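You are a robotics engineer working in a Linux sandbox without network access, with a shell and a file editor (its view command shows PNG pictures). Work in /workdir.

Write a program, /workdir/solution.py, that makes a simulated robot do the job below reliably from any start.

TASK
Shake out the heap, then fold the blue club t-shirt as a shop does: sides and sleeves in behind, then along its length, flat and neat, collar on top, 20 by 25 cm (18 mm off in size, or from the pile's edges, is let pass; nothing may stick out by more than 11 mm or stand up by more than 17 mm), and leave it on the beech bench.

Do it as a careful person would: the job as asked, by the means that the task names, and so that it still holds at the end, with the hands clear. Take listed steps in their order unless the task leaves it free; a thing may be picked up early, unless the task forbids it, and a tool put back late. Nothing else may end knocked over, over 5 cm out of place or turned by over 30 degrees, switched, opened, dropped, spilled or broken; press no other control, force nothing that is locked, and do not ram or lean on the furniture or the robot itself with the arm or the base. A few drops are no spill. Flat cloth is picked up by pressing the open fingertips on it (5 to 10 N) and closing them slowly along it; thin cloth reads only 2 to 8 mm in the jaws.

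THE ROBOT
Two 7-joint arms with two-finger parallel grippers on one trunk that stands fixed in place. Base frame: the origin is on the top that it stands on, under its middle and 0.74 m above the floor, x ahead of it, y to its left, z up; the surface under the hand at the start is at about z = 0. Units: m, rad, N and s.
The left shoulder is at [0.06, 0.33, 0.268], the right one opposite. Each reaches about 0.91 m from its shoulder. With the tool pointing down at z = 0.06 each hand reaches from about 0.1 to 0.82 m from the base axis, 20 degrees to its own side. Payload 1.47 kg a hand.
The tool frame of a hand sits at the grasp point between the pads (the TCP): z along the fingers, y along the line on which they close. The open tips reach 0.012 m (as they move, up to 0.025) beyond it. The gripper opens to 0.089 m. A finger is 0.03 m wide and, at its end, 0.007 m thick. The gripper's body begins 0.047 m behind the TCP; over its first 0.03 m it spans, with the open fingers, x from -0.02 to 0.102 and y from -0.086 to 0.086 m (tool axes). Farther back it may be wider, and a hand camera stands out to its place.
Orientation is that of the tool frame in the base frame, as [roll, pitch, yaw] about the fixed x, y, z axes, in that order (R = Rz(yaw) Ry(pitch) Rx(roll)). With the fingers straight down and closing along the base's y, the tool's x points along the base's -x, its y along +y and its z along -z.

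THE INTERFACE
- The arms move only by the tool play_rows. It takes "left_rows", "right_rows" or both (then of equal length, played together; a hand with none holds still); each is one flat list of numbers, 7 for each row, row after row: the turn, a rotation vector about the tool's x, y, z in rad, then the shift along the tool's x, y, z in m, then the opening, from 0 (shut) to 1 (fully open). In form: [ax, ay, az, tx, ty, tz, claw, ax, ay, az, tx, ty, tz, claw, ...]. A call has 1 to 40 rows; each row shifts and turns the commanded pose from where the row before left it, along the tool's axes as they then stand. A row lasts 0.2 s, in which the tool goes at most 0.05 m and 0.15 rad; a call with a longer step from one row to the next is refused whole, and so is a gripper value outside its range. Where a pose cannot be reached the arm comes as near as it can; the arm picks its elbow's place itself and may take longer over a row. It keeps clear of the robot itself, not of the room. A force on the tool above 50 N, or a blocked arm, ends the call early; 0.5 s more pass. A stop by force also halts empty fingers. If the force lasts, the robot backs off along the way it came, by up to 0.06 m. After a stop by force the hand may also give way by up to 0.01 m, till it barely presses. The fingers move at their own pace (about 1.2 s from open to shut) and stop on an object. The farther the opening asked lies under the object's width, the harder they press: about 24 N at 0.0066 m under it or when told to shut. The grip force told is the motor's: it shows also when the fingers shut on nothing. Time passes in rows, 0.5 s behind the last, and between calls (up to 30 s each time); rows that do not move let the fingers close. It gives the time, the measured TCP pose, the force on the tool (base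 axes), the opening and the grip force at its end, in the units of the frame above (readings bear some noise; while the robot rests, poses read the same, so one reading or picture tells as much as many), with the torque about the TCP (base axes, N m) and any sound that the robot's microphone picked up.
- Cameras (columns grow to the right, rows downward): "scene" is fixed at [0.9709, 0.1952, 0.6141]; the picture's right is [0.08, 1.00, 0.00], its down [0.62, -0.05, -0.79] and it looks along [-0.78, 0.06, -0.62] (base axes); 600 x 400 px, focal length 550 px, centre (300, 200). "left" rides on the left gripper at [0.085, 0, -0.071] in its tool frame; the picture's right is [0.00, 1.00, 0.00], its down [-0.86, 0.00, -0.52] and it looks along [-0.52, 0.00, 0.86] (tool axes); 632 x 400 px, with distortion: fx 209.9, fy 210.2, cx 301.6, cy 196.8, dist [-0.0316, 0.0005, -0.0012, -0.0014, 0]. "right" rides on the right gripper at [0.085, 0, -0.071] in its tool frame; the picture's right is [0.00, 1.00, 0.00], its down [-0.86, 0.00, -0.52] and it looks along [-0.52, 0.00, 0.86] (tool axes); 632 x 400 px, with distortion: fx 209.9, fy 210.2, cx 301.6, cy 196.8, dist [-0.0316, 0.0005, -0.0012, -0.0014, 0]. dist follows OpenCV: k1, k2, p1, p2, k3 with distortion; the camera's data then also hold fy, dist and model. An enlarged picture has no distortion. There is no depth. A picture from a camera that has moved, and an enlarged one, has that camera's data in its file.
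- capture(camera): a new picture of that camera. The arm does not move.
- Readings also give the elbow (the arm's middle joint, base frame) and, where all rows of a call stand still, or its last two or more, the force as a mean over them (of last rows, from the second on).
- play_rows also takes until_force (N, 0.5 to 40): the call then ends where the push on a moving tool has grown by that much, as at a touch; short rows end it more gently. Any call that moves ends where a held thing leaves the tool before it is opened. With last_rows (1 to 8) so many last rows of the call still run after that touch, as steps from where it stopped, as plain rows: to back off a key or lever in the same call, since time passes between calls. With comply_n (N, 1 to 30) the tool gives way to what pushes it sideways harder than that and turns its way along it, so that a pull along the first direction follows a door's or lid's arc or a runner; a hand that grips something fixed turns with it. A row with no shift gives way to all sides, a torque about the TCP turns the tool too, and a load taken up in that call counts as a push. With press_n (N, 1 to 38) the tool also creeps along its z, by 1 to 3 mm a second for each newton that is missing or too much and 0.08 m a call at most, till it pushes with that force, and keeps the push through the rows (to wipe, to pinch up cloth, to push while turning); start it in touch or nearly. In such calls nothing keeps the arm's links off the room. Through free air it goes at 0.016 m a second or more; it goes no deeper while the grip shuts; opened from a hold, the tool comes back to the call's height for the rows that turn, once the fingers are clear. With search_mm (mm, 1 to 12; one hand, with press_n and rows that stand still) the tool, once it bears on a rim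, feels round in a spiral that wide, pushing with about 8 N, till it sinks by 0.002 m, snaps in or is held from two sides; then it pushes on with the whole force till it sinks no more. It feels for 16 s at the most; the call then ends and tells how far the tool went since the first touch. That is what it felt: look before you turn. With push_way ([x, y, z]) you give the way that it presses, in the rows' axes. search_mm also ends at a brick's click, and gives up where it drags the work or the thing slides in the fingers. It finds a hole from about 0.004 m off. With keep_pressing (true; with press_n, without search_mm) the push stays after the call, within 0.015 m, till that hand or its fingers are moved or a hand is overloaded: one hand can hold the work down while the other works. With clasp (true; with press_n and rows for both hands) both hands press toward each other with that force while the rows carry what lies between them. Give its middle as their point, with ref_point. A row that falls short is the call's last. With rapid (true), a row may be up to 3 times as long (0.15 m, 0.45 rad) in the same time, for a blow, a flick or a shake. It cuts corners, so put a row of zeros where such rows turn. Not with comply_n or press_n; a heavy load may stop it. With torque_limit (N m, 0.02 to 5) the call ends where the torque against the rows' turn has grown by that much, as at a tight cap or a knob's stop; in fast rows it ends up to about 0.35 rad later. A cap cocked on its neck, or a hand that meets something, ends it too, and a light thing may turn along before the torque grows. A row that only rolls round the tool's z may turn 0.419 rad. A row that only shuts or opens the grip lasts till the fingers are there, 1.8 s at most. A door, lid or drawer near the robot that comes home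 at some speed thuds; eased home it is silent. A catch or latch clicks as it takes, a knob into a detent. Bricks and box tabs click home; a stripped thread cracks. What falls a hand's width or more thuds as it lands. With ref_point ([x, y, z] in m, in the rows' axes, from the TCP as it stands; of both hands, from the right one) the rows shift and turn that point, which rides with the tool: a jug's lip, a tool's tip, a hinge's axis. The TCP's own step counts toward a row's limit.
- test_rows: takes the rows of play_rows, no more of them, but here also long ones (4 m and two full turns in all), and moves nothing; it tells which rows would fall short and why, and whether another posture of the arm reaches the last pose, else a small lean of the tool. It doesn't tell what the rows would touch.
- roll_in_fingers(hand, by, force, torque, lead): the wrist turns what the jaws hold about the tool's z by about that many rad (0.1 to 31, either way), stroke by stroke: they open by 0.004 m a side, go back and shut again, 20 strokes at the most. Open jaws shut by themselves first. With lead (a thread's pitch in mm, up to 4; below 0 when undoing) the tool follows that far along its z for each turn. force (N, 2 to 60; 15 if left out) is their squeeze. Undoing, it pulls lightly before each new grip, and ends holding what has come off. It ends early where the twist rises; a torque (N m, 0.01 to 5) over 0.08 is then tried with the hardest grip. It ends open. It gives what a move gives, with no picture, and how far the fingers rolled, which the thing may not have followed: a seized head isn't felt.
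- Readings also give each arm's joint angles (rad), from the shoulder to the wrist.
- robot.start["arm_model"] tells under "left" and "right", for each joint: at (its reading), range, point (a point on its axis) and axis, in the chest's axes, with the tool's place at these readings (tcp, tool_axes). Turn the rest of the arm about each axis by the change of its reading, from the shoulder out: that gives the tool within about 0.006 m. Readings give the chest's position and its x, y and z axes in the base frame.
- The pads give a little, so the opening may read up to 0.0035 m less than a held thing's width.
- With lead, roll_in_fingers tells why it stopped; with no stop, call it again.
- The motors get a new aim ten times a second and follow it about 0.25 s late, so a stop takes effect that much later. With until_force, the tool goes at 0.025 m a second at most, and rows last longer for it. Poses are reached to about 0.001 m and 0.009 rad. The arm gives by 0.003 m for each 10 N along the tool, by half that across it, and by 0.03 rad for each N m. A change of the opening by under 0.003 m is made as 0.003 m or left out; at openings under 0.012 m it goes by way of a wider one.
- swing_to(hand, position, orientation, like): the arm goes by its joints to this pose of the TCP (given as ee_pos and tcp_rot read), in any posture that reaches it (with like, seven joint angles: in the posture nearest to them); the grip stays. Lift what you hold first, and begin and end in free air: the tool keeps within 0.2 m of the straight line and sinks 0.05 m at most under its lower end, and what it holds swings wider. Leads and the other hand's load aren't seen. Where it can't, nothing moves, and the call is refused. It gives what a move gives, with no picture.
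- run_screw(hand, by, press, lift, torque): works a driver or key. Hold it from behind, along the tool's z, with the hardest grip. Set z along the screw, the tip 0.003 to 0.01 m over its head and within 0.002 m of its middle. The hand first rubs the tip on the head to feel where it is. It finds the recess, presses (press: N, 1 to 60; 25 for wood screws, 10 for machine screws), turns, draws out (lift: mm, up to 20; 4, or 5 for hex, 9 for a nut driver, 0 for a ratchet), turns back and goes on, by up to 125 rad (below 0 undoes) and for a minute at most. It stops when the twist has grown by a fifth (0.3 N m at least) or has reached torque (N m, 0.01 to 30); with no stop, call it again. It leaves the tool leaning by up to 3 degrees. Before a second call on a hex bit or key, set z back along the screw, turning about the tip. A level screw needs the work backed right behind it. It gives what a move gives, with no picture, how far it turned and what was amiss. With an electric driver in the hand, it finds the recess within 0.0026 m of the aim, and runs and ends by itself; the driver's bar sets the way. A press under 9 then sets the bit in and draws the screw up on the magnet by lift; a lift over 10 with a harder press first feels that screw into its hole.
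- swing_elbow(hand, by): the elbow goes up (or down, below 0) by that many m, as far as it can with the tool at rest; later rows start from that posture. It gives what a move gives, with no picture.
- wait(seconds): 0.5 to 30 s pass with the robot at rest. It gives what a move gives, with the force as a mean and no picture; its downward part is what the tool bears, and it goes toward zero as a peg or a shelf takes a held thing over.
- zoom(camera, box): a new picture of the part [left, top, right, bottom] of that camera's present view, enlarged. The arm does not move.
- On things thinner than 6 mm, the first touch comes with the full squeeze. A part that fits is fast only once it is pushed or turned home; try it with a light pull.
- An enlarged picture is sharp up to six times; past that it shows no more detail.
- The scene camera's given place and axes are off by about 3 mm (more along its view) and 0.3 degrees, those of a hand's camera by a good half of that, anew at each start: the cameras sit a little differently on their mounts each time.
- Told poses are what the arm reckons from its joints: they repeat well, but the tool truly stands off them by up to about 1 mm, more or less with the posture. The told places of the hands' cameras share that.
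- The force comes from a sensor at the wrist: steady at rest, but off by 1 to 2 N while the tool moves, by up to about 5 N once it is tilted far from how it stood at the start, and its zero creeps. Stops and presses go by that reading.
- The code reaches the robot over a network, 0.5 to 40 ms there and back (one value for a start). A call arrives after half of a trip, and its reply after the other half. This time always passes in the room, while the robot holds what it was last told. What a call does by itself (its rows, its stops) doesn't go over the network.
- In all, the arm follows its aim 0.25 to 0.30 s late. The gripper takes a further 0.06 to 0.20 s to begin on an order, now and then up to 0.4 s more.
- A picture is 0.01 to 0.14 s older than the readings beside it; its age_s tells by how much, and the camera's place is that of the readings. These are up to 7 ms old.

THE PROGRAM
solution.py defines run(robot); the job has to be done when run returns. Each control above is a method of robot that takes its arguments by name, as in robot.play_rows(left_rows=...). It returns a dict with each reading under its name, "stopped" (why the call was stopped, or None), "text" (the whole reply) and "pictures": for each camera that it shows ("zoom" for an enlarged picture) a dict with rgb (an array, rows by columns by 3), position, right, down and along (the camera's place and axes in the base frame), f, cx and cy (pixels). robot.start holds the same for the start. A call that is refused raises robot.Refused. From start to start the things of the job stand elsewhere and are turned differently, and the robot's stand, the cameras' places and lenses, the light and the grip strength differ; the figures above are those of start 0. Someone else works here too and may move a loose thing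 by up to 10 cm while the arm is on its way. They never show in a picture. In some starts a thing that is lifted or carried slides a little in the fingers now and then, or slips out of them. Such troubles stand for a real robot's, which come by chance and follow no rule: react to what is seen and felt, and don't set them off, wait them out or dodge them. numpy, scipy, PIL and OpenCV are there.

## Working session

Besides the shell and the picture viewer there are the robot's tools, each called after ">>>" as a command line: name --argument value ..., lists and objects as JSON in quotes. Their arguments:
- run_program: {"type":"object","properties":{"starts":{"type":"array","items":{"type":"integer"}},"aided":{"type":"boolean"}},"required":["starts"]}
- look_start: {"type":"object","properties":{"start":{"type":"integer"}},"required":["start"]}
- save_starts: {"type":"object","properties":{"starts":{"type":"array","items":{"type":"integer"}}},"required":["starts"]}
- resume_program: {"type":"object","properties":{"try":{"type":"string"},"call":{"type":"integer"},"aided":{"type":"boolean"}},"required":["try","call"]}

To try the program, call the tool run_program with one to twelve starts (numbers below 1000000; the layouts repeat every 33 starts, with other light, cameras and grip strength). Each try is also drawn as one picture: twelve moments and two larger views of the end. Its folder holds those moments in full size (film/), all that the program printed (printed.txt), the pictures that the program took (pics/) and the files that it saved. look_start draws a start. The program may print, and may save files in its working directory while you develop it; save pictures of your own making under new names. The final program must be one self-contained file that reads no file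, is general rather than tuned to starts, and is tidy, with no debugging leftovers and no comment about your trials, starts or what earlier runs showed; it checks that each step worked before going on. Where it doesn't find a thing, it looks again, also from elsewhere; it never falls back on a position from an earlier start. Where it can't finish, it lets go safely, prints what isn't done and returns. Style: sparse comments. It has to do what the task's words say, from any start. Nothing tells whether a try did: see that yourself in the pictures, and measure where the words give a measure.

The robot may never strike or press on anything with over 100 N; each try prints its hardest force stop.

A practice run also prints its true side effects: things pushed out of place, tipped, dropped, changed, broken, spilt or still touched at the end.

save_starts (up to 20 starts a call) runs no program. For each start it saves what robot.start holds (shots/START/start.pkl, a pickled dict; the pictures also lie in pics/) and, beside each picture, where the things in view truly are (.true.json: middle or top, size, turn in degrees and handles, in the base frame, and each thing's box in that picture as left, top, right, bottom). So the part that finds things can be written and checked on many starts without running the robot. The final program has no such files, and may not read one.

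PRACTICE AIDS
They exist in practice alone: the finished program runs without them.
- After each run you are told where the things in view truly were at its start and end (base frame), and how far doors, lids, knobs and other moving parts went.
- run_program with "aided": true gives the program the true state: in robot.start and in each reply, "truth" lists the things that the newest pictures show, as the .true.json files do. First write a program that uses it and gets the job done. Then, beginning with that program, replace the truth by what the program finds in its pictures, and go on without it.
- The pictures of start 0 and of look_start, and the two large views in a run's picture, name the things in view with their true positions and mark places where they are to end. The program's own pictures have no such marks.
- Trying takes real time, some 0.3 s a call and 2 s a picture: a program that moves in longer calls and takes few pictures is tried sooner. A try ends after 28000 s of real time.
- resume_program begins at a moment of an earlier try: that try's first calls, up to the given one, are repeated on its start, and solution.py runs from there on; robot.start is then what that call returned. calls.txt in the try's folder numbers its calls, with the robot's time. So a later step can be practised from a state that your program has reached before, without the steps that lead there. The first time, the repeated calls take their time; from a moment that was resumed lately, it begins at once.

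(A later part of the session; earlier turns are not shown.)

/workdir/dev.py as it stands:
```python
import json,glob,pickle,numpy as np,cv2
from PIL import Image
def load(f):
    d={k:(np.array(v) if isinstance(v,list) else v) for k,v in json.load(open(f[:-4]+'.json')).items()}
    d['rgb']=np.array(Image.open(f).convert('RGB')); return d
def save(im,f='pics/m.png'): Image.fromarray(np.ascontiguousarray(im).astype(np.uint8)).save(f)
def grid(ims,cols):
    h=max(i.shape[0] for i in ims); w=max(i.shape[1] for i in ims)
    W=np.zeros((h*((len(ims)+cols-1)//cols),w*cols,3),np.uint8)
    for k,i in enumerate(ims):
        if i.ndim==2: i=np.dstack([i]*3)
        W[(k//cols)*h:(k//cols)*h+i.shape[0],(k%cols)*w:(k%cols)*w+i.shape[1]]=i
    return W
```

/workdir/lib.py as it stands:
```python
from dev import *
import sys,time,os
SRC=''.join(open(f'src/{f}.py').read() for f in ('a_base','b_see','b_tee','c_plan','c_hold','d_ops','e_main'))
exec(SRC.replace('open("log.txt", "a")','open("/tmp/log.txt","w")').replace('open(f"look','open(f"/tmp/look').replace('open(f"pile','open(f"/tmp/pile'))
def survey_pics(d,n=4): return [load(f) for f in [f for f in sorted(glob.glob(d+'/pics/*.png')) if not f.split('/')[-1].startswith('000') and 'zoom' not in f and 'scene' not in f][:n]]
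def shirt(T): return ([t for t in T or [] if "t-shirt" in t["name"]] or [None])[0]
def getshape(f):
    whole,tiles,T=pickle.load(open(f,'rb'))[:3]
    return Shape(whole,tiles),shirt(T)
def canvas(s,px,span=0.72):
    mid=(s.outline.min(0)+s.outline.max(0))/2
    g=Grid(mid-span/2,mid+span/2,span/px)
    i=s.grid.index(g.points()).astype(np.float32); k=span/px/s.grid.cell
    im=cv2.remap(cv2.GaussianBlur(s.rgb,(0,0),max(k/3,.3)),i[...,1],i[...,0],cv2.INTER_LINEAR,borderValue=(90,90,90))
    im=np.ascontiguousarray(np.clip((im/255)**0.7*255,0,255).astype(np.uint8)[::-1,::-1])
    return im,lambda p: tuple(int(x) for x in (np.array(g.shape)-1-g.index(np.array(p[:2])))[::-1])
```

View /workdir/pics/m.png

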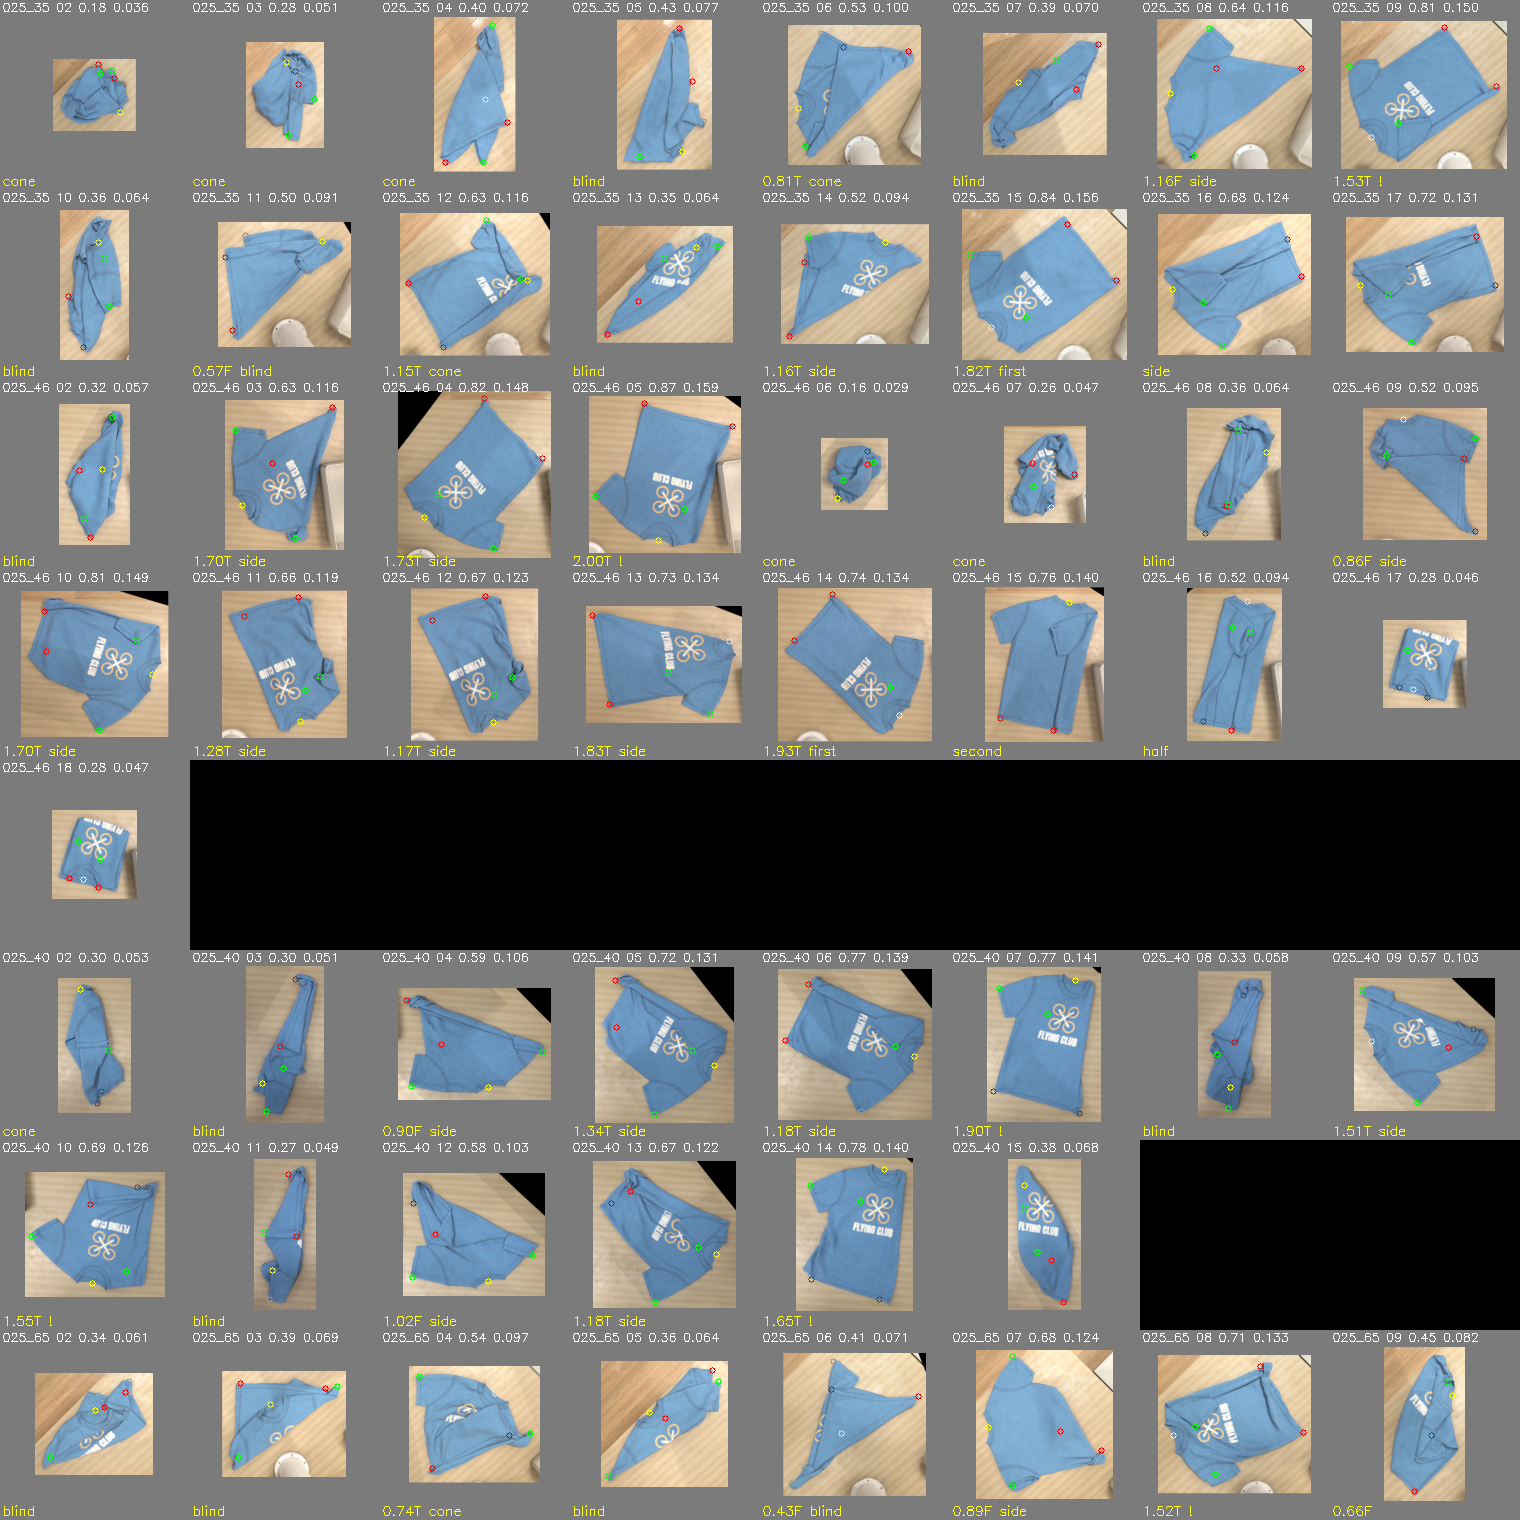

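```bash
cd /workdir && sl(){ echo "=== $1"; awk -F'[][]' -v a=$2 -v b=$3 '$2>=a && $2<=b' runs/025_start$1/log.txt | grep -vE "planned|tub check|flat side|fold line" | cut -c1-400; }; sl 35 2235 2520; sl 46 1500 1700; sl 40 1990 2120
```

```text
=== 35
[2235] LOOK 9 352.2 right area 0.15 [{}, {'top_z': 0.025, 'own_corners': [[0.361, -0.49, 0.014], [0.58, -0.297, 0.002], [0.437, 0.051, -0.024], [0.227, -0.126, 0.014]], 'lies_open': 0.81, 'neck': [0.174, -0.028, 0.002]}]
[2239]   tee 1.528 True 4.467
[2239]   first ('left', 1) 4.922 0.0
[2239]   first ('right', -1) 10.387 0.271
[2240]   option (('left', -1), False) 4.309 0.04 [0.274, 0.016] [0.1, 0.451] [0.552, -0.302] [0.1, 0.016]
[2240]   try side 0.04 [0.445, -0.18] [-0.951, -0.309] [-0.309, 0.951]
[2247]    swing 358.4 l [0.273, 0.015, 0.16, -0.85, 0.0, 0.005, 1.0] [0.9, -0.2, 0.0, 2.4, 0.0, 1.0, 0.1] 
[2251]    swing 361.6 r [0.553, -0.303, 0.159, 2.294, -0.0, 0.003, 1.0] [0.1, 0.1, -0.1, 2.0, 0.0, 1.0, -2.2] 
[2254]    play 363.2 1 {} l [0.273, 0.015, 0.161] 0.044 [0.5, 0.0, 0.3] [0.9, -0.2, 0.0, 2.4, 0.0, 1.0, 0.1] 0.05 r [0.553, -0.303, 0.16] 0.045 [-0.4, 0.0, 0.2] [0.1, 0.1, -0.1, 2.0, 0.0, 1.0, -2.2] 0.15 
[2264]    play 364.5 4 {} l [0.274, 0.016, 0.008] 0.044 [0.2, 0.1, 0.4] [0.9, 0.1, 0.1, 2.6, -0.0, 0.5, 0.1] 0.11 r [0.553, -0.302, 0.009] 0.045 [-0.5, -0.2, 0.4] [0.0, 0.4, 0.0, 2.1, -0.0, 0.6, -2.2] 0.22 
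[2320]    play 367.9 5 {'press_n': 7} l [0.274, 0.014, 0.002] 0.004 [0.1, -0.8, 6.1] [0.9, 0.1, 0.1, 2.6, -0.0, 0.4, 0.1] 0.11 r [0.554, -0.302, 0.002] 0.004 [-1.0, 0.1, 7.1] [0.0, 0.4, 0.0, 2.1, -0.0, 0.6, -2.2] 0.22 
[2346]    play 370.3 8 {'rapid': True} l [0.201, -0.045, 0.415] 0.004 [0.2, 0.1, 0.3] [1.0, -0.2, 0.2, 1.6, 0.0, 1.7, -0.1] 0.05 r [0.328, -0.434, 0.415] 0.004 [-0.2, 0.2, -0.4] [-0.1, -0.4, -0.2, 1.8, -0.0, 1.9, -2.2] -0.0 
[2393]    play 372.3 10 {'until_force': 2.5} l [0.193, -0.02, 0.416] 0.004 [1.0, -1.9, 0.0] [1.0, -0.3, 0.1, 1.7, 0.0, 1.7, -0.1] 0.04 r [0.335, -0.459, 0.414] 0.004 [-1.1, 1.9, -0.2] [-0.1, -0.3, -0.2, 1.7, -0.1, 1.9, -2.2] 0.01 stopped in row 8 (right hand): the force on the tool changed by as much as was asked; the commanded pose now lies on the row's line, as far along as the tool got
[2393]   taut 0.435 0.423 0.461
[2448]    play 374.9 10 {'rapid': True} l [0.196, -0.027, 0.419] 0.004 [0.6, -0.3, -0.2] [1.0, -0.3, 0.2, 1.7, 0.0, 1.7, -0.1] 0.04 r [0.334, -0.45, 0.419] 0.004 [-0.7, 0.5, 0.3] [-0.1, -0.4, -0.2, 1.8, -0.1, 1.9, -2.2] -0.0 
[2500]    play 377.1 25 {} l [-0.044, -0.105, 0.381] 0.004 [3.1, -2.7, 0.7] [1.2, -0.1, 0.5, 1.6, 0.0, 1.6, 0.5] 0.04 r [0.086, -0.53, 0.379] 0.004 [-0.8, 3.6, 0.7] [-0.4, -0.6, -0.7, 1.9, -0.2, 2.2, -2.3] -0.08 
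[2500]    !! ['left hand out of reach, approached as far as the arm can: row 8 (row 8: the arm would meet the other arm; short by 0.007 m and 0.0 rad)']
[2500] TROUBLE a hand fell short
=== 46
[1507] LOOK 5 307.3 left area 0.159 [{}, {'top_z': 0.03, 'own_corners': [[0.548, -0.203, 0.01], [0.632, 0.124, 0.013], [0.289, 0.302, 0.006], [0.242, -0.025, 0.008]], 'lies_open': 0.87, 'neck': [0.129, 0.071, 0.002]}, {'centre': [0.284, -0.268, 0.043]}]
[1511]   tee 2.005 True 4.525
[1511]   first ('right', 1) 0.0 0.009
[1514]   try first 0.029 [0.385, -0.09] [0.208, 0.978] [-0.978, 0.208]
[1527]    swing 316.8 l [0.549, -0.124, 0.16, -3.412, 0.021, -0.019, 1.0] [0.5, 0.8, 0.4, 1.1, -0.3, 1.3, -2.5] 
[1532]    swing 319.2 r [0.118, -0.004, 0.16, -0.269, -0.006, -0.038, 1.0] [0.8, -0.5, 0.6, 2.5, 0.3, 1.1, 1.4] 
[1534]    play 320.8 1 {} l [0.55, -0.124, 0.16] 0.044 [-0.1, 0.1, 0.3] [0.5, 0.8, 0.4, 1.1, -0.3, 1.3, -2.5] 0.26 r [0.118, -0.004, 0.16] 0.044 [0.1, 0.3, 0.0] [0.8, -0.5, 0.6, 2.5, 0.3, 1.1, 1.4] -0.03 
[1543]    play 322.3 5 {} l [0.55, -0.125, 0.009] 0.044 [0.3, -0.2, 0.6] [0.5, 0.9, 0.4, 1.2, -0.3, 1.0, -2.5] 0.28 r [0.119, -0.005, 0.008] 0.044 [0.0, 0.0, 0.5] [0.8, 0.0, 0.4, 2.7, 0.7, 0.6, 0.8] 0.09 
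[1597]    play 325.5 5 {'press_n': 7} l [0.551, -0.125, 0.003] 0.004 [-0.5, 0.7, 7.7] [0.5, 1.0, 0.4, 1.2, -0.3, 1.0, -2.5] 0.28 r [0.118, -0.002, 0.007] 0.004 [-0.4, 0.2, 10.1] [0.8, 0.0, 0.4, 2.7, 0.7, 0.6, 0.8] 0.09 
[1675]    play 329.8 27 {} l [0.44, -0.185, 0.307] 0.004 [-0.1, 0.5, 0.4] [0.2, 1.0, 1.7, 1.2, -1.2, 1.7, -2.3] 0.3 r [0.272, 0.143, 0.308] 0.003 [0.3, 0.1, -0.6] [0.5, -0.1, 0.6, 1.9, 0.0, 1.1, 2.2] 0.07 stopped in row 14 (left hand): the arm was blocked (arm near the other arm); the commanded pose is now the measured one
[1675] TROUBLE stopped in row 14 (left hand): the arm was blocked (arm near the other arm); the commanded pose is now the measured one
=== 40
[1992]   tee 1.901 True 4.629
[1992]   first ('left', -1) 1.214 0.002
[1992]   first ('right', 1) 1.335 0.003
[1993]   option (('left', 1), False) 4.838 0.008 [0.655, -0.034] [0.1, 0.451] [0.242, 0.079] [0.1, 0.016]
[1993]   try side 0.008 [0.4, -0.18] [0.105, 0.995] [-0.995, 0.105]
[1999]    swing 345.5 l [0.616, -0.036, 0.16, -0.262, 0.015, -0.011, 1.0] [0.6, 0.7, 0.0, 1.1, -0.0, 1.3, 0.3] 
[2005]    swing 348.1 r [0.207, 0.044, 0.16, 2.878, 0.0, 0.002, 1.0] [1.2, -0.2, 0.0, 2.4, 0.0, 1.0, -1.7] 
[2007]    play 349.6 1 {} l [0.616, -0.036, 0.16] 0.044 [-0.2, 0.0, -0.5] [0.6, 0.7, 0.0, 1.1, -0.0, 1.3, 0.3] 0.26 r [0.207, 0.043, 0.16] 0.045 [-0.3, 0.5, 0.2] [1.2, -0.2, 0.0, 2.4, 0.0, 1.0, -1.7] 0.06 
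[2010]    test: left hand would fall short: row 6 (row 6: the arm would meet the other arm; short by 0.063 m and 0.227 rad; no clear posture reaches the last pose from here; it does with the tool turned by [-0.157, 0.209, 0.0] rad about the base axes)
[2015]    swing 353.9 r [0.207, 0.043, 0.16, -0.265, -0.0, -0.0, 0.5] [1.1, -0.2, 0.1, 2.4, 0.0, 1.0, 1.4] 
[2022]    play 355.4 4 {} l [0.666, -0.037, 0.008] 0.044 [-0.3, 0.4, -0.7] [0.6, 0.9, -0.0, 1.3, -0.1, 0.7, 0.3] 0.28 r [0.242, 0.079, 0.008] 0.045 [-0.4, 0.6, 0.0] [1.1, 0.3, 0.0, 2.3, -0.0, 0.5, 1.4] 0.11 
[2069]    play 358.9 5 {'press_n': 7} l [0.671, -0.04, 0.005] 0.003 [-0.2, -0.6, 6.4] [0.6, 0.9, -0.0, 1.3, -0.1, 0.7, 0.3] 0.28 r [0.242, 0.08, 0.002] 0.004 [-0.9, -1.5, 7.5] [1.1, 0.3, 0.0, 2.3, -0.0, 0.5, 1.4] 0.12 
[2116]    play 362.2 16 {'rapid': True} l [0.577, -0.102, 0.249] 0.003 [-1.4, -0.8, 1.9] [-0.0, 1.2, 1.7, 1.2, -1.4, 1.7, 0.4] 0.33 r [0.317, 0.139, 0.252] 0.004 [0.1, -0.1, 2.1] [1.1, 0.1, -0.0, 1.8, -0.0, 1.1, 1.8] 0.1 stopped in row 7 (left hand): the arm was blocked (arm near the other arm); the commanded pose is now the measured one
[2116] TROUBLE stopped in row 7 (left hand): the arm was blocked (arm near the other arm); the commanded pose is now the measured one
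```

```bash
cd /workdir && sl(){ echo "=== $1"; awk -F'[][]' -v a=$2 -v b=$3 '$2>=a && $2<=b' runs/025_start$1/log.txt | grep -vE "planned|tub check|flat side|fold line" | cut -c1-400; }; sl 40 3080 3280; sl 40 4430 4589; sl 65 2115 2233
```

```text
=== 40
[3080] LOOK 10 458.8 left area 0.126 [{}, {'top_z': 0.055, 'own_corners': [[0.574, -0.168, 0.008], [0.511, 0.005, 0.016], [0.39, 0.224, 0.007], [0.261, -0.127, 0.001]], 'lies_open': 0.69, 'neck': [0.218, -0.001, 0.002]}, {'top_z': 0.09, 'own_corners': [[0.316, -0.569, 0.001], [0.233, -0.475, 0.01], [0.296, -0.512, 0.09], [0.411, -0.677, 0.001]], 'lies_open': 0.19}]
[3084]   tee 1.55 True 5.37
[3085]   option (('left', 1), False) 6.35 0.015 [0.224, -0.145] [0.135, 0.44] [0.576, -0.223] [0.164, 0.014]
[3085]   try side 0.015 [0.4, -0.18] [0.105, 0.995] [-0.995, 0.105]
[3091]    swing 465.4 l [0.224, -0.145, 0.16, -0.26, -0.001, 0.004, 1.0] [1.2, 0.2, 0.1, 2.0, -0.0, 1.0, 1.0] 
[3093]    swing 468.0 r [0.577, -0.224, 0.16, -0.766, -0.002, 0.003, 1.0] [0.2, 0.2, -0.0, 1.9, 0.0, 1.0, 1.0] 
[3095]    play 469.6 1 {} l [0.224, -0.145, 0.16] 0.045 [-0.2, 0.4, -0.2] [1.2, 0.2, 0.1, 2.0, -0.0, 1.0, 1.0] 0.09 r [0.577, -0.224, 0.16] 0.044 [-0.1, 0.3, 0.3] [0.2, 0.2, -0.0, 1.9, 0.0, 1.0, 1.0] 0.18 
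[3102]    play 471.1 4 {} l [0.225, -0.144, 0.008] 0.045 [-0.1, 0.0, -0.4] [1.2, 0.4, 0.0, 2.1, -0.0, 0.6, 1.0] 0.12 r [0.576, -0.224, 0.008] 0.044 [0.1, 0.3, 0.1] [0.2, 0.5, -0.0, 2.0, -0.0, 0.7, 1.0] 0.24 
[3125]    play 473.2 5 {'press_n': 7} l [0.226, -0.148, 0.003] 0.006 [0.7, -0.3, 7.6] [1.2, 0.4, 0.0, 2.1, -0.0, 0.6, 1.0] 0.12 r [0.572, -0.219, 0.0] 0.008 [-1.6, -1.4, 7.6] [0.2, 0.5, -0.0, 2.0, 0.0, 0.6, 1.0] 0.24 
[3158]    play 475.8 9 {'rapid': True} l [0.251, 0.046, 0.453] 0.004 [0.1, 0.2, -0.4] [1.1, -0.3, -0.1, 1.6, -0.0, 1.8, 0.9] 0.04 r [0.593, 0.011, 0.454] 0.007 [-0.2, 0.7, -0.1] [0.5, 0.3, 0.1, 1.1, -0.1, 1.3, 1.3] 0.17 
[3190]    play 479.0 16 {'until_force': 2.5} l [0.233, 0.047, 0.453] 0.004 [1.9, 0.2, -0.9] [1.1, -0.4, -0.0, 1.7, -0.0, 1.8, 0.9] 0.04 r [0.612, 0.01, 0.453] 0.007 [-2.2, 0.4, -0.1] [1.2, 0.6, -1.2, 1.0, 0.7, 1.5, 0.9] 0.16 stopped in row 6 (left hand): the force on the tool changed by as much as was asked; the commanded pose now lies on the row's line, as far along as the tool got
[3190]   taut 0.426 0.361 0.381
[3220]    play 482.3 10 {'rapid': True} l [0.24, 0.047, 0.458] 0.004 [0.0, 0.2, -0.5] [1.1, -0.3, -0.0, 1.6, -0.0, 1.9, 0.9] 0.04 r [0.604, 0.009, 0.457] 0.007 [-0.6, 0.4, -0.4] [1.3, 0.5, -1.2, 1.1, 0.6, 1.4, 0.9] 0.15 
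[3280]    play 486.5 25 {} l [0.242, 0.06, 0.199] 0.004 [0.3, 0.2, -0.5] [1.1, -0.3, -0.1, 2.4, -0.0, 1.3, 0.8] 0.04 r [0.602, 0.002, 0.182] 0.007 [-0.8, 0.3, -0.2] [1.3, 0.7, -1.1, 1.5, 0.8, 1.2, 0.8] 0.16 
[3280]    !! ['left hand out of reach, approached as far as the arm can: row 18 (row 18: the arm would meet the other arm; short by 0.027 m and 0.017 rad)']
[3280] TROUBLE a hand fell short
=== 40
[4433]   tee 1.649 True 4.969
[4434]   option (('left', 1), False) 5.007 0.008 [0.646, -0.027] [0.1, 0.451] [0.238, 0.052] [0.1, 0.016]
[4434]   try side 0.008 [0.4, -0.18] [0.105, 0.995] [-0.995, 0.105]
[4441]    swing 638.5 l [0.61, 0.009, 0.16, -0.186, -0.004, -0.001, 1.0] [0.5, 0.6, -0.0, 1.3, 0.0, 1.2, 0.3] 
[4445]    swing 641.3 r [0.238, 0.052, 0.16, 2.955, -0.004, 0.001, 1.0] [1.1, -0.1, 0.1, 2.3, 0.0, 1.0, -1.8] 
[4446]    play 642.8 1 {} l [0.61, 0.009, 0.161] 0.045 [-0.1, 0.1, -0.4] [0.5, 0.6, -0.0, 1.3, 0.0, 1.2, 0.3] 0.24 r [0.238, 0.052, 0.16] 0.044 [0.2, 0.2, 0.5] [1.1, -0.1, 0.1, 2.3, 0.0, 1.0, -1.8] 0.07 
[4461]    play 644.9 4 {} l [0.645, -0.026, 0.007] 0.045 [-0.3, 0.2, -0.1] [0.6, 1.0, -0.0, 1.1, 0.0, 1.0, 0.4] 0.29 r [0.24, 0.052, 0.009] 0.044 [0.0, 0.3, 0.0] [1.1, 0.2, 0.1, 2.4, -0.0, 0.5, -1.8] 0.11 
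[4536]    play 651.3 5 {'press_n': 7} l [0.647, -0.028, 0.003] 0.004 [-0.8, 0.6, 7.1] [0.6, 1.0, -0.0, 1.1, 0.0, 1.0, 0.3] 0.29 r [0.24, 0.054, 0.002] 0.004 [-0.4, -1.4, 6.8] [1.1, 0.2, 0.1, 2.4, -0.1, 0.5, -1.8] 0.12 
[4589]    play 655.3 16 {'rapid': True} l [0.51, -0.134, 0.308] 0.004 [-0.1, 0.5, -0.7] [0.0, 1.0, 1.7, 1.2, -1.2, 1.6, 0.2] 0.31 r [0.342, 0.143, 0.29] 0.004 [0.3, 0.2, -0.3] [1.0, 0.1, 0.0, 1.7, -0.0, 1.1, -1.1] 0.1 
[4589]    !! ['left hand out of reach, approached as far as the arm can: row 7 (row 7: the arm would meet the other arm; short by 0.021 m and 0.087 rad)', 'right hand out of reach, approached as far as the arm can: row 7 (row 7: the arm would meet the other arm; short by 0.05 m and 0.209 rad)']
[4589] TROUBLE a hand fell short
=== 65
[2116]   tee 1.521 True 5.368
[2117]   option (('left', 1), False) 6.183 0.025 [0.161, -0.113] [0.135, 0.44] [0.3, -0.487] [0.164, 0.014]
[2117]   try side 0.025 [0.19, -0.3] [0.809, 0.588] [-0.588, 0.809]
[2122]    swing 337.4 l [0.211, -0.114, 0.159, -1.155, 0.003, -0.002, 1.0] [1.0, 0.0, 0.3, 2.1, -0.0, 1.0, 0.1] 
[2125]    swing 340.0 r [0.303, -0.476, 0.16, 1.381, -0.178, 0.109, 1.0] [0.1, -0.5, -0.6, 2.5, -0.2, 1.2, -1.7] 
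[2127]    play 341.6 1 {} l [0.211, -0.114, 0.16] 0.044 [-0.6, 1.1, 0.5] [1.0, 0.0, 0.3, 2.1, -0.0, 1.0, 0.1] 0.08 r [0.303, -0.476, 0.16] 0.045 [-0.6, 0.0, 0.7] [0.1, -0.5, -0.6, 2.5, -0.2, 1.2, -1.7] -0.03 
[2135]    play 343.1 4 {} l [0.161, -0.112, 0.008] 0.044 [0.2, 0.5, -0.3] [1.0, 0.3, 0.3, 2.3, -0.2, 0.6, 0.3] 0.12 r [0.302, -0.476, 0.007] 0.045 [-0.5, 0.2, 0.7] [0.3, -0.2, -1.0, 2.8, 0.0, 0.5, -2.1] 0.05 
[2157]    play 345.2 5 {'press_n': 7} l [0.162, -0.114, 0.002] 0.005 [0.8, 0.5, 8.4] [1.0, 0.3, 0.3, 2.3, -0.2, 0.5, 0.3] 0.12 r [0.306, -0.47, 0.003] 0.017 [-1.3, -1.4, 11.0] [0.3, -0.2, -1.0, 2.8, 0.1, 0.5, -2.1] 0.06 
[2183]    play 347.6 9 {'rapid': True} l [0.248, -0.021, 0.452] 0.004 [0.2, 0.7, 0.1] [0.8, -0.2, 0.2, 1.5, 0.0, 1.8, 0.2] 0.06 r [0.468, -0.332, 0.456] 0.006 [-1.0, -0.1, 0.2] [0.3, -0.1, -0.3, 1.4, -0.0, 1.8, -1.6] 0.08 
[2205]    play 349.6 12 {'until_force': 2.5} l [0.233, 0.0, 0.453] 0.004 [0.0, 0.8, -0.3] [0.8, -0.2, 0.2, 1.6, 0.1, 1.8, 0.1] 0.04 r [0.483, -0.353, 0.455] 0.004 [-0.5, 0.1, 0.4] [0.2, -0.1, -0.3, 1.4, -0.0, 1.8, -1.7] 0.1 stopped in row 7 (left hand): the force on the tool changed by as much as was asked; the commanded pose now lies on the row's line, as far along as the tool got
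[2205]   taut 0.426 0.398 0.433
[2233]    play 352.2 10 {'rapid': True} l [0.237, -0.009, 0.458] 0.004 [-0.2, 0.4, -0.7] [0.8, -0.2, 0.3, 1.5, 0.0, 1.8, 0.2] 0.04 r [0.481, -0.346, 0.458] 0.0 [-0.8, 0.3, 0.4] [0.2, -0.1, -0.3, 1.4, -0.0, 1.8, -1.7] 0.09 
[2233] TROUBLE the fingers are empty
```

```bash
cd /workdir
cat t_pile.py; ls runs/025_*/pile*.pkl runs/02[1-4]*/pile*.pkl 2>/dev/null; grep -hE "INSPECT|PILE|PAT" runs/025_start{46,54,44,52,37,43}/log.txt | cut -c1-260
```

```text
from lib import *
def show(f,px=330):
    whole,pair,up,T=pickle.load(open(f,'rb')); t=shirt(T)
    s=Shape(whole,pair,0.012); b=Box(s,up)
    g=Grid(b.middle-.165,b.middle+.165,.33/px)
    ims=[np.ascontiguousarray(np.clip((sample(p['rgb'],g.pixels(p,.012))/255)**.7*255,0,255).astype(np.uint8)[::-1,::-1]) for p in pair]
    z=relief(pair,g)
    h=cv2.applyColorMap(np.clip(np.nan_to_num(z)/.06*255,0,255).astype(np.uint8),cv2.COLORMAP_TURBO)[::-1,::-1,::-1].copy(); h[~np.isfinite(z[::-1,::-1])]=0
    P=lambda p: tuple(int(x) for x in (np.array(g.shape)-1-g.index(np.array(p[:2])))[::-1])
    for im in (ims[0],h):
        cv2.polylines(im,[np.array([P(p) for p in t['corners']])],True,(255,255,0),1)
        cv2.polylines(im,[np.array([P(b.at(u*b.size[0]/2,v*b.size[1]/2)) for u,v in ((1,1),(1,-1),(-1,-1),(-1,1))])],True,(255,0,255),1)
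        for p,c in zip(t['own_corners']+[t['neck']],[(255,0,0),(255,0,0),(0,255,0),(0,255,0),(255,255,0)]): cv2.circle(im,P(p),3,c,1)
    cv2.putText(ims[0],f[5:].replace('start','')+' z%.3f'%t['top_z'],(2,11),0,.4,(255,255,255),1)
    return [ims[0],ims[1],h]
if __name__=='__main__':
    ims=[]
    for a in sys.argv[1:]:
        r,s,k=a.split(':'); ims+=show(f'runs/{r}_start{s}/pile{int(k):02d}.pkl')
    save(grid(ims,6))
runs/025_start37/pile01.pkl
runs/025_start37/pile02.pkl
runs/025_start37/pile03.pkl
runs/025_start37/pile04.pkl
runs/025_start43/pile01.pkl
runs/025_start44/pile01.pkl
runs/025_start44/pile02.pkl
runs/025_start44/pile03.pkl
runs/025_start44/pile04.pkl
runs/025_start46/pile01.pkl
runs/025_start46/pile02.pkl
runs/025_start46/pile03.pkl
runs/025_start46/pile04.pkl
runs/025_start52/pile01.pkl
runs/025_start52/pile02.pkl
runs/025_start52/pile03.pkl
runs/025_start52/pile04.pkl
runs/025_start54/pile01.pkl
runs/025_start54/pile02.pkl
runs/025_start54/pile03.pkl
runs/025_start54/pile04.pkl
[4918] INSPECT 1 763.7 left [(0.043, [0.222, 0.209], [[0.523, 0.064, 0.009], [0.309, 0.123, 0.002], [0.258, -0.08, 0.004], [0.479, -0.127, 0.016]], [[0.273, -0.022, 0.008], [0.307, 0.083, 0.012], [0.444, 0.054, 0.021], [0.374, -0.029, 0.015]], [0.3, 0.032, 0.0
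[4919] PILE size [0.21, 0.223] proud [0.003, 0.008, 0.003, 0.009] filled 0.981 collar [0.005, -0.009] height 0.027 0.05 known 0.961
[4922] PAT left [[0.317, 0.085], [0.338, 0.005], [0.421, -0.082], [0.474, -0.086], [0.489, -0.026], [0.503, 0.034]]
[4978] INSPECT 2 783.0 left [(0.035, [0.224, 0.209], [[0.525, 0.064, 0.005], [0.309, 0.123, 0.013], [0.258, -0.08, 0.004], [0.481, -0.128, 0.015]], [[0.274, -0.022, 0.008], [0.307, 0.084, 0.011], [0.444, 0.053, 0.021], [0.376, -0.029, 0.015]], [0.3, 0.033, 0.0
[4979] PILE size [0.21, 0.223] proud [0.003, 0.013, 0.003, 0.008] filled 0.987 collar [0.006, -0.009] height 0.023 0.056 known 0.975
[4983] PAT left [[0.318, 0.088], [0.339, 0.006], [0.442, 0.045], [0.473, -0.087], [0.488, -0.027], [0.503, 0.033]]
[5037] INSPECT 3 802.3 left [(0.032, [0.23, 0.213], [[0.53, 0.057, 0.012], [0.311, 0.126, 0.012], [0.258, -0.08, 0.004], [0.481, -0.128, 0.008]], [[0.274, -0.021, 0.008], [0.306, 0.085, 0.01], [0.444, 0.053, 0.018], [0.376, -0.029, 0.015]], [0.301, 0.034, 0.00
[5038] PILE size [0.21, 0.225] proud [0.003, 0.012, 0.003, 0.007] filled 0.98 collar [0.006, -0.01] height 0.021 0.056 known 0.974
[5041] PAT left [[0.318, 0.088], [0.342, 0.041], [0.451, 0.038], [0.476, -0.087], [0.491, -0.027], [0.506, 0.033]]
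[5107] INSPECT 4 820.9 left [(0.031, [0.23, 0.213], [[0.53, 0.057, 0.012], [0.311, 0.126, 0.012], [0.258, -0.08, 0.004], [0.481, -0.128, 0.007]], [[0.274, -0.021, 0.008], [0.305, 0.086, 0.01], [0.444, 0.053, 0.018], [0.376, -0.029, 0.015]], [0.302, 0.035, 0.00
[5107] PILE size [0.21, 0.227] proud [0.003, 0.011, 0.003, 0.007] filled 0.979 collar [0.007, -0.012] height 0.02 0.056 known 0.978
[4549] INSPECT 1 731.2 right [(0.047, [0.192, 0.226], [[0.464, 0.316, 0.003], [0.273, 0.331, 0.002], [0.259, 0.105, 0.008], [0.457, 0.093, 0.025]], [[0.328, 0.325, 0.008], [0.409, 0.309, 0.01], [0.344, 0.18, 0.009], [0.378, 0.208, 0.021]], [0.382, 0.284, 0.039
[4549] PILE size [0.203, 0.22] proud [0.003, 0.01, 0.005, 0.007] filled 0.994 collar [-0.015, -0.009] height 0.032 0.044 known 0.969
[4556] PAT right [[0.392, 0.272], [0.432, 0.269], [0.293, 0.145], [0.296, 0.119], [0.358, 0.116], [0.42, 0.114]]
[4658] INSPECT 2 752.3 right [(0.038, [0.193, 0.22], [[0.465, 0.316, 0.004], [0.273, 0.331, 0.002], [0.254, 0.112, 0.007], [0.455, 0.087, 0.012]], [[0.328, 0.325, 0.008], [0.41, 0.309, 0.009], [0.344, 0.181, 0.01], [0.378, 0.208, 0.021]], [0.377, 0.306, 0.023]
[4658] PILE size [0.204, 0.22] proud [0.002, 0.012, 0.002, 0.005] filled 0.998 collar [-0.012, -0.01] height 0.025 0.054 known 0.973
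[4665] PAT right [[0.434, 0.297], [0.299, 0.29], [0.292, 0.165], [0.295, 0.121], [0.357, 0.118], [0.418, 0.114]]
[4753] INSPECT 3 772.6 right [(0.035, [0.192, 0.223], [[0.464, 0.316, 0.004], [0.273, 0.331, 0.002], [0.255, 0.109, 0.017], [0.455, 0.087, 0.011]], [[0.328, 0.325, 0.008], [0.411, 0.309, 0.009], [0.343, 0.181, 0.01], [0.378, 0.208, 0.021]], [0.378, 0.31, 0.02]
[4753] PILE size [0.203, 0.22] proud [0.003, 0.011, 0.003, 0.004] filled 1.005 collar [-0.011, -0.012] height 0.021 0.056 known 0.979
[4758] PAT right [[0.301, 0.302], [0.393, 0.237], [0.321, 0.162], [0.294, 0.121], [0.356, 0.118], [0.418, 0.114]]
[4834] INSPECT 4 791.1 right [(0.036, [0.193, 0.222], [[0.465, 0.316, 0.004], [0.273, 0.331, 0.002], [0.254, 0.11, 0.017], [0.455, 0.087, 0.011]], [[0.328, 0.325, 0.008], [0.411, 0.309, 0.009], [0.344, 0.182, 0.008], [0.379, 0.209, 0.018]], [0.378, 0.31, 0.018
[4834] PILE size [0.204, 0.22] proud [0.002, 0.011, 0.003, 0.005] filled 1.002 collar [-0.011, -0.012] height 0.021 0.057 known 0.984
[2218] INSPECT 1 382.2 left [(0.044, [0.206, 0.219], [[0.347, -0.136, 0.024], [0.538, -0.214, 0.02], [0.62, -0.011, 0.015], [0.443, 0.068, 0.002]], [[0.496, 0.041, 0.015], [0.552, 0.016, 0.017], [0.454, -0.057, 0.012], [0.454, -0.129, 0.006]], [0.531, 0.018, 0
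[2218] PILE size [0.205, 0.224] proud [0.003, 0.011, 0.004, 0.009] filled 0.986 collar [0.004, -0.013] height 0.016 0.063 known 0.982
[2225] PAT left [[0.585, -0.02], [0.475, -0.001], [0.423, -0.05], [0.387, -0.143], [0.444, -0.169], [0.5, -0.194]]
[2338] INSPECT 2 402.8 left [(0.038, [0.207, 0.222], [[0.345, -0.142, 0.016], [0.538, -0.217, 0.016], [0.62, -0.011, 0.013], [0.442, 0.068, 0.013]], [[0.495, 0.04, 0.015], [0.552, 0.016, 0.017], [0.454, -0.056, 0.012], [0.454, -0.13, 0.005]], [0.532, 0.018, 0.
[2339] PILE size [0.206, 0.223] proud [0.001, 0.012, 0.001, 0.009] filled 0.994 collar [0.004, -0.012] height 0.018 0.056 known 0.978
[2344] PAT left [[0.584, -0.022], [0.539, -0.089], [0.518, -0.172], [0.389, -0.143], [0.445, -0.168], [0.502, -0.193]]
[2465] INSPECT 3 423.5 left [(0.037, [0.206, 0.223], [[0.346, -0.144, 0.015], [0.538, -0.218, 0.015], [0.62, -0.011, 0.012], [0.442, 0.068, 0.013]], [[0.494, 0.04, 0.016], [0.552, 0.016, 0.017], [0.453, -0.056, 0.013], [0.454, -0.13, 0.005]], [0.531, 0.018, 0.
[2465] PILE size [0.206, 0.225] proud [0.002, 0.011, 0.001, 0.008] filled 0.992 collar [0.005, -0.013] height 0.017 0.061 known 0.982
[2474] PAT left [[0.584, -0.022], [0.395, -0.114], [0.519, -0.169], [0.388, -0.144], [0.445, -0.169], [0.501, -0.194]]
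[2658] INSPECT 4 446.3 left [(0.036, [0.205, 0.224], [[0.346, -0.146, 0.014], [0.538, -0.219, 0.013], [0.621, -0.011, 0.012], [0.442, 0.068, 0.013]], [[0.494, 0.04, 0.017], [0.552, 0.016, 0.017], [0.454, -0.056, 0.013], [0.455, -0.131, 0.005]], [0.531, 0.018, 
[2659] PILE size [0.207, 0.225] proud [0.002, 0.011, 0.001, 0.009] filled 0.995 collar [0.006, -0.014] height 0.017 0.056 known 0.984
[3248] INSPECT 1 516.5 left [(0.062, [0.188, 0.227], [[0.428, -0.042, 0.006], [0.251, -0.105, 0.032], [0.323, -0.32, 0.009], [0.508, -0.245, 0.003]], [[0.463, -0.269, 0.008], [0.381, -0.279, 0.016], [0.289, -0.144, 0.015], [0.358, -0.154, 0.005]], [0.397, -0.2
[3249] PILE size [0.199, 0.225] proud [0.004, 0.007, 0.003, 0.004] filled 0.978 collar [0.0, -0.012] height 0.031 0.048 known 0.942
[3253] PAT left [[0.34, -0.272], [0.307, -0.188], [0.287, -0.138], [0.394, -0.065], [0.336, -0.088], [0.278, -0.111]]
[3370] INSPECT 2 536.8 left [(0.036, [0.193, 0.232], [[0.427, -0.04, 0.005], [0.244, -0.102, 0.015], [0.322, -0.32, 0.007], [0.508, -0.245, 0.002]], [[0.464, -0.269, 0.008], [0.384, -0.28, 0.013], [0.288, -0.144, 0.012], [0.358, -0.154, 0.005]], [0.396, -0.272
[3371] PILE size [0.197, 0.225] proud [0.004, 0.011, 0.005, 0.004] filled 0.993 collar [0.002, -0.014] height 0.026 0.053 known 0.94
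[3378] PAT left [[0.336, -0.257], [0.307, -0.184], [0.289, -0.138], [0.396, -0.065], [0.338, -0.088], [0.28, -0.11]]
[3485] INSPECT 3 557.4 left [(0.036, [0.193, 0.232], [[0.425, -0.04, 0.005], [0.242, -0.102, 0.013], [0.321, -0.32, 0.006], [0.508, -0.245, 0.002]], [[0.464, -0.269, 0.008], [0.385, -0.28, 0.013], [0.288, -0.147, 0.012], [0.358, -0.155, 0.005]], [0.397, -0.273
[3486] PILE size [0.2, 0.224] proud [0.003, 0.011, 0.005, 0.005] filled 0.991 collar [0.002, -0.014] height 0.027 0.052 known 0.954
[3490] PAT left [[0.334, -0.257], [0.304, -0.181], [0.286, -0.136], [0.394, -0.066], [0.337, -0.089], [0.279, -0.111]]
[3585] INSPECT 4 577.2 left [(0.036, [0.194, 0.231], [[0.425, -0.04, 0.005], [0.241, -0.103, 0.012], [0.321, -0.32, 0.006], [0.508, -0.245, 0.002]], [[0.464, -0.269, 0.008], [0.385, -0.28, 0.013], [0.288, -0.147, 0.012], [0.358, -0.155, 0.005]], [0.398, -0.273
[3586] PILE size [0.199, 0.224] proud [0.003, 0.01, 0.005, 0.005] filled 0.991 collar [0.003, -0.014] height 0.023 0.056 known 0.949
[2649] INSPECT 1 366.9 right [(0.054, [0.206, 0.228], [[0.273, 0.114, 0.01], [0.305, -0.089, 0.013], [0.53, -0.051, 0.023], [0.487, 0.129, 0.02]], [[0.306, -0.055, 0.01], [0.273, 0.057, 0.014], [0.414, 0.008, 0.005], [0.505, -0.075, 0.028]], [0.305, 0.024, 0.0
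[2650] PILE size [0.216, 0.223] proud [0.004, 0.014, 0.003, 0.008] filled 0.99 collar [0.028, -0.015] height 0.02 0.059 known 0.972
[2659] PAT right [[0.296, 0.075], [0.32, -0.068], [0.388, -0.046], [0.506, -0.032], [0.497, 0.03], [0.489, 0.091]]
[2796] INSPECT 2 388.2 right [(0.044, [0.206, 0.232], [[0.273, 0.114, 0.011], [0.305, -0.09, 0.012], [0.534, -0.05, 0.017], [0.487, 0.128, 0.009]], [[0.306, -0.055, 0.01], [0.273, 0.057, 0.013], [0.414, 0.008, 0.005], [0.508, -0.075, 0.008]], [0.305, 0.023, 0.
[2797] PILE size [0.214, 0.225] proud [0.007, 0.013, 0.006, 0.007] filled 0.991 collar [0.026, -0.014] height 0.017 0.062 known 0.965
[2804] PAT right [[0.295, 0.074], [0.321, -0.068], [0.477, -0.044], [0.508, -0.029], [0.499, 0.032], [0.489, 0.094]]
[2915] INSPECT 3 409.2 right [(0.042, [0.207, 0.234], [[0.273, 0.115, 0.01], [0.305, -0.09, 0.011], [0.535, -0.049, 0.014], [0.498, 0.119, 0.013]], [[0.306, -0.055, 0.01], [0.273, 0.056, 0.012], [0.414, 0.008, 0.005], [0.508, -0.077, 0.002]], [0.306, 0.022, 0.
[2916] PILE size [0.216, 0.226] proud [0.006, 0.013, 0.006, 0.006] filled 0.987 collar [0.027, -0.016] height 0.016 0.063 known 0.966
[2922] PAT right [[0.295, 0.074], [0.339, -0.013], [0.456, -0.048], [0.51, -0.029], [0.5, 0.032], [0.491, 0.093]]
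[3012] INSPECT 4 430.2 right [(0.04, [0.207, 0.213], [[0.273, 0.115, 0.01], [0.305, -0.09, 0.011], [0.517, -0.072, 0.007], [0.498, 0.12, 0.012]], [[0.306, -0.055, 0.01], [0.273, 0.056, 0.012], [0.414, 0.008, 0.005], [0.508, -0.078, 0.001]], [0.306, 0.021, 0.00
[3012] PILE size [0.216, 0.226] proud [0.005, 0.013, 0.006, 0.007] filled 0.989 collar [0.028, -0.017] height 0.015 0.064 known 0.967
[2120] INSPECT 1 362.0 left [(0.04, [0.197, 0.219], [[0.431, -0.033, 0.013], [0.25, -0.11, 0.012], [0.33, -0.314, 0.011], [0.52, -0.229, 0.002]], [[0.463, -0.257, 0.008], [0.39, -0.286, 0.013], [0.298, -0.166, 0.009], [0.348, -0.203, 0.032]], [0.424, -0.278, 0
[2121] PILE size [0.206, 0.213] proud [0.001, 0.017, 0.002, 0.019] filled 1.022 collar [0.001, -0.002] height 0.032 0.047 known 0.953
```

```bash
cd /workdir && cat lib.py | head -30; python t_pile.py 025:46:1 025:46:4 025:54:1 025:54:4 025:44:1 025:44:4 025:52:1 025:52:4
```

```text
from dev import *
import sys,time,os
SRC=''.join(open(f'src/{f}.py').read() for f in ('a_base','b_see','b_tee','c_plan','c_hold','d_ops','e_main'))
exec(SRC.replace('open("log.txt", "a")','open("/tmp/log.txt","w")').replace('open(f"look','open(f"/tmp/look').replace('open(f"pile','open(f"/tmp/pile'))
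def survey_pics(d,n=4): return [load(f) for f in [f for f in sorted(glob.glob(d+'/pics/*.png')) if not f.split('/')[-1].startswith('000') and 'zoom' not in f and 'scene' not in f][:n]]
def shirt(T): return ([t for t in T or [] if "t-shirt" in t["name"]] or [None])[0]
def getshape(f):
    whole,tiles,T=pickle.load(open(f,'rb'))[:3]
    return Shape(whole,tiles),shirt(T)
def canvas(s,px,span=0.72):
    mid=(s.outline.min(0)+s.outline.max(0))/2
    g=Grid(mid-span/2,mid+span/2,span/px)
    i=s.grid.index(g.points()).astype(np.float32); k=span/px/s.grid.cell
    im=cv2.remap(cv2.GaussianBlur(s.rgb,(0,0),max(k/3,.3)),i[...,1],i[...,0],cv2.INTER_LINEAR,borderValue=(90,90,90))
    im=np.ascontiguousarray(np.clip((im/255)**0.7*255,0,255).astype(np.uint8)[::-1,::-1])
    return im,lambda p: tuple(int(x) for x in (np.array(g.shape)-1-g.index(np.array(p[:2])))[::-1])
```

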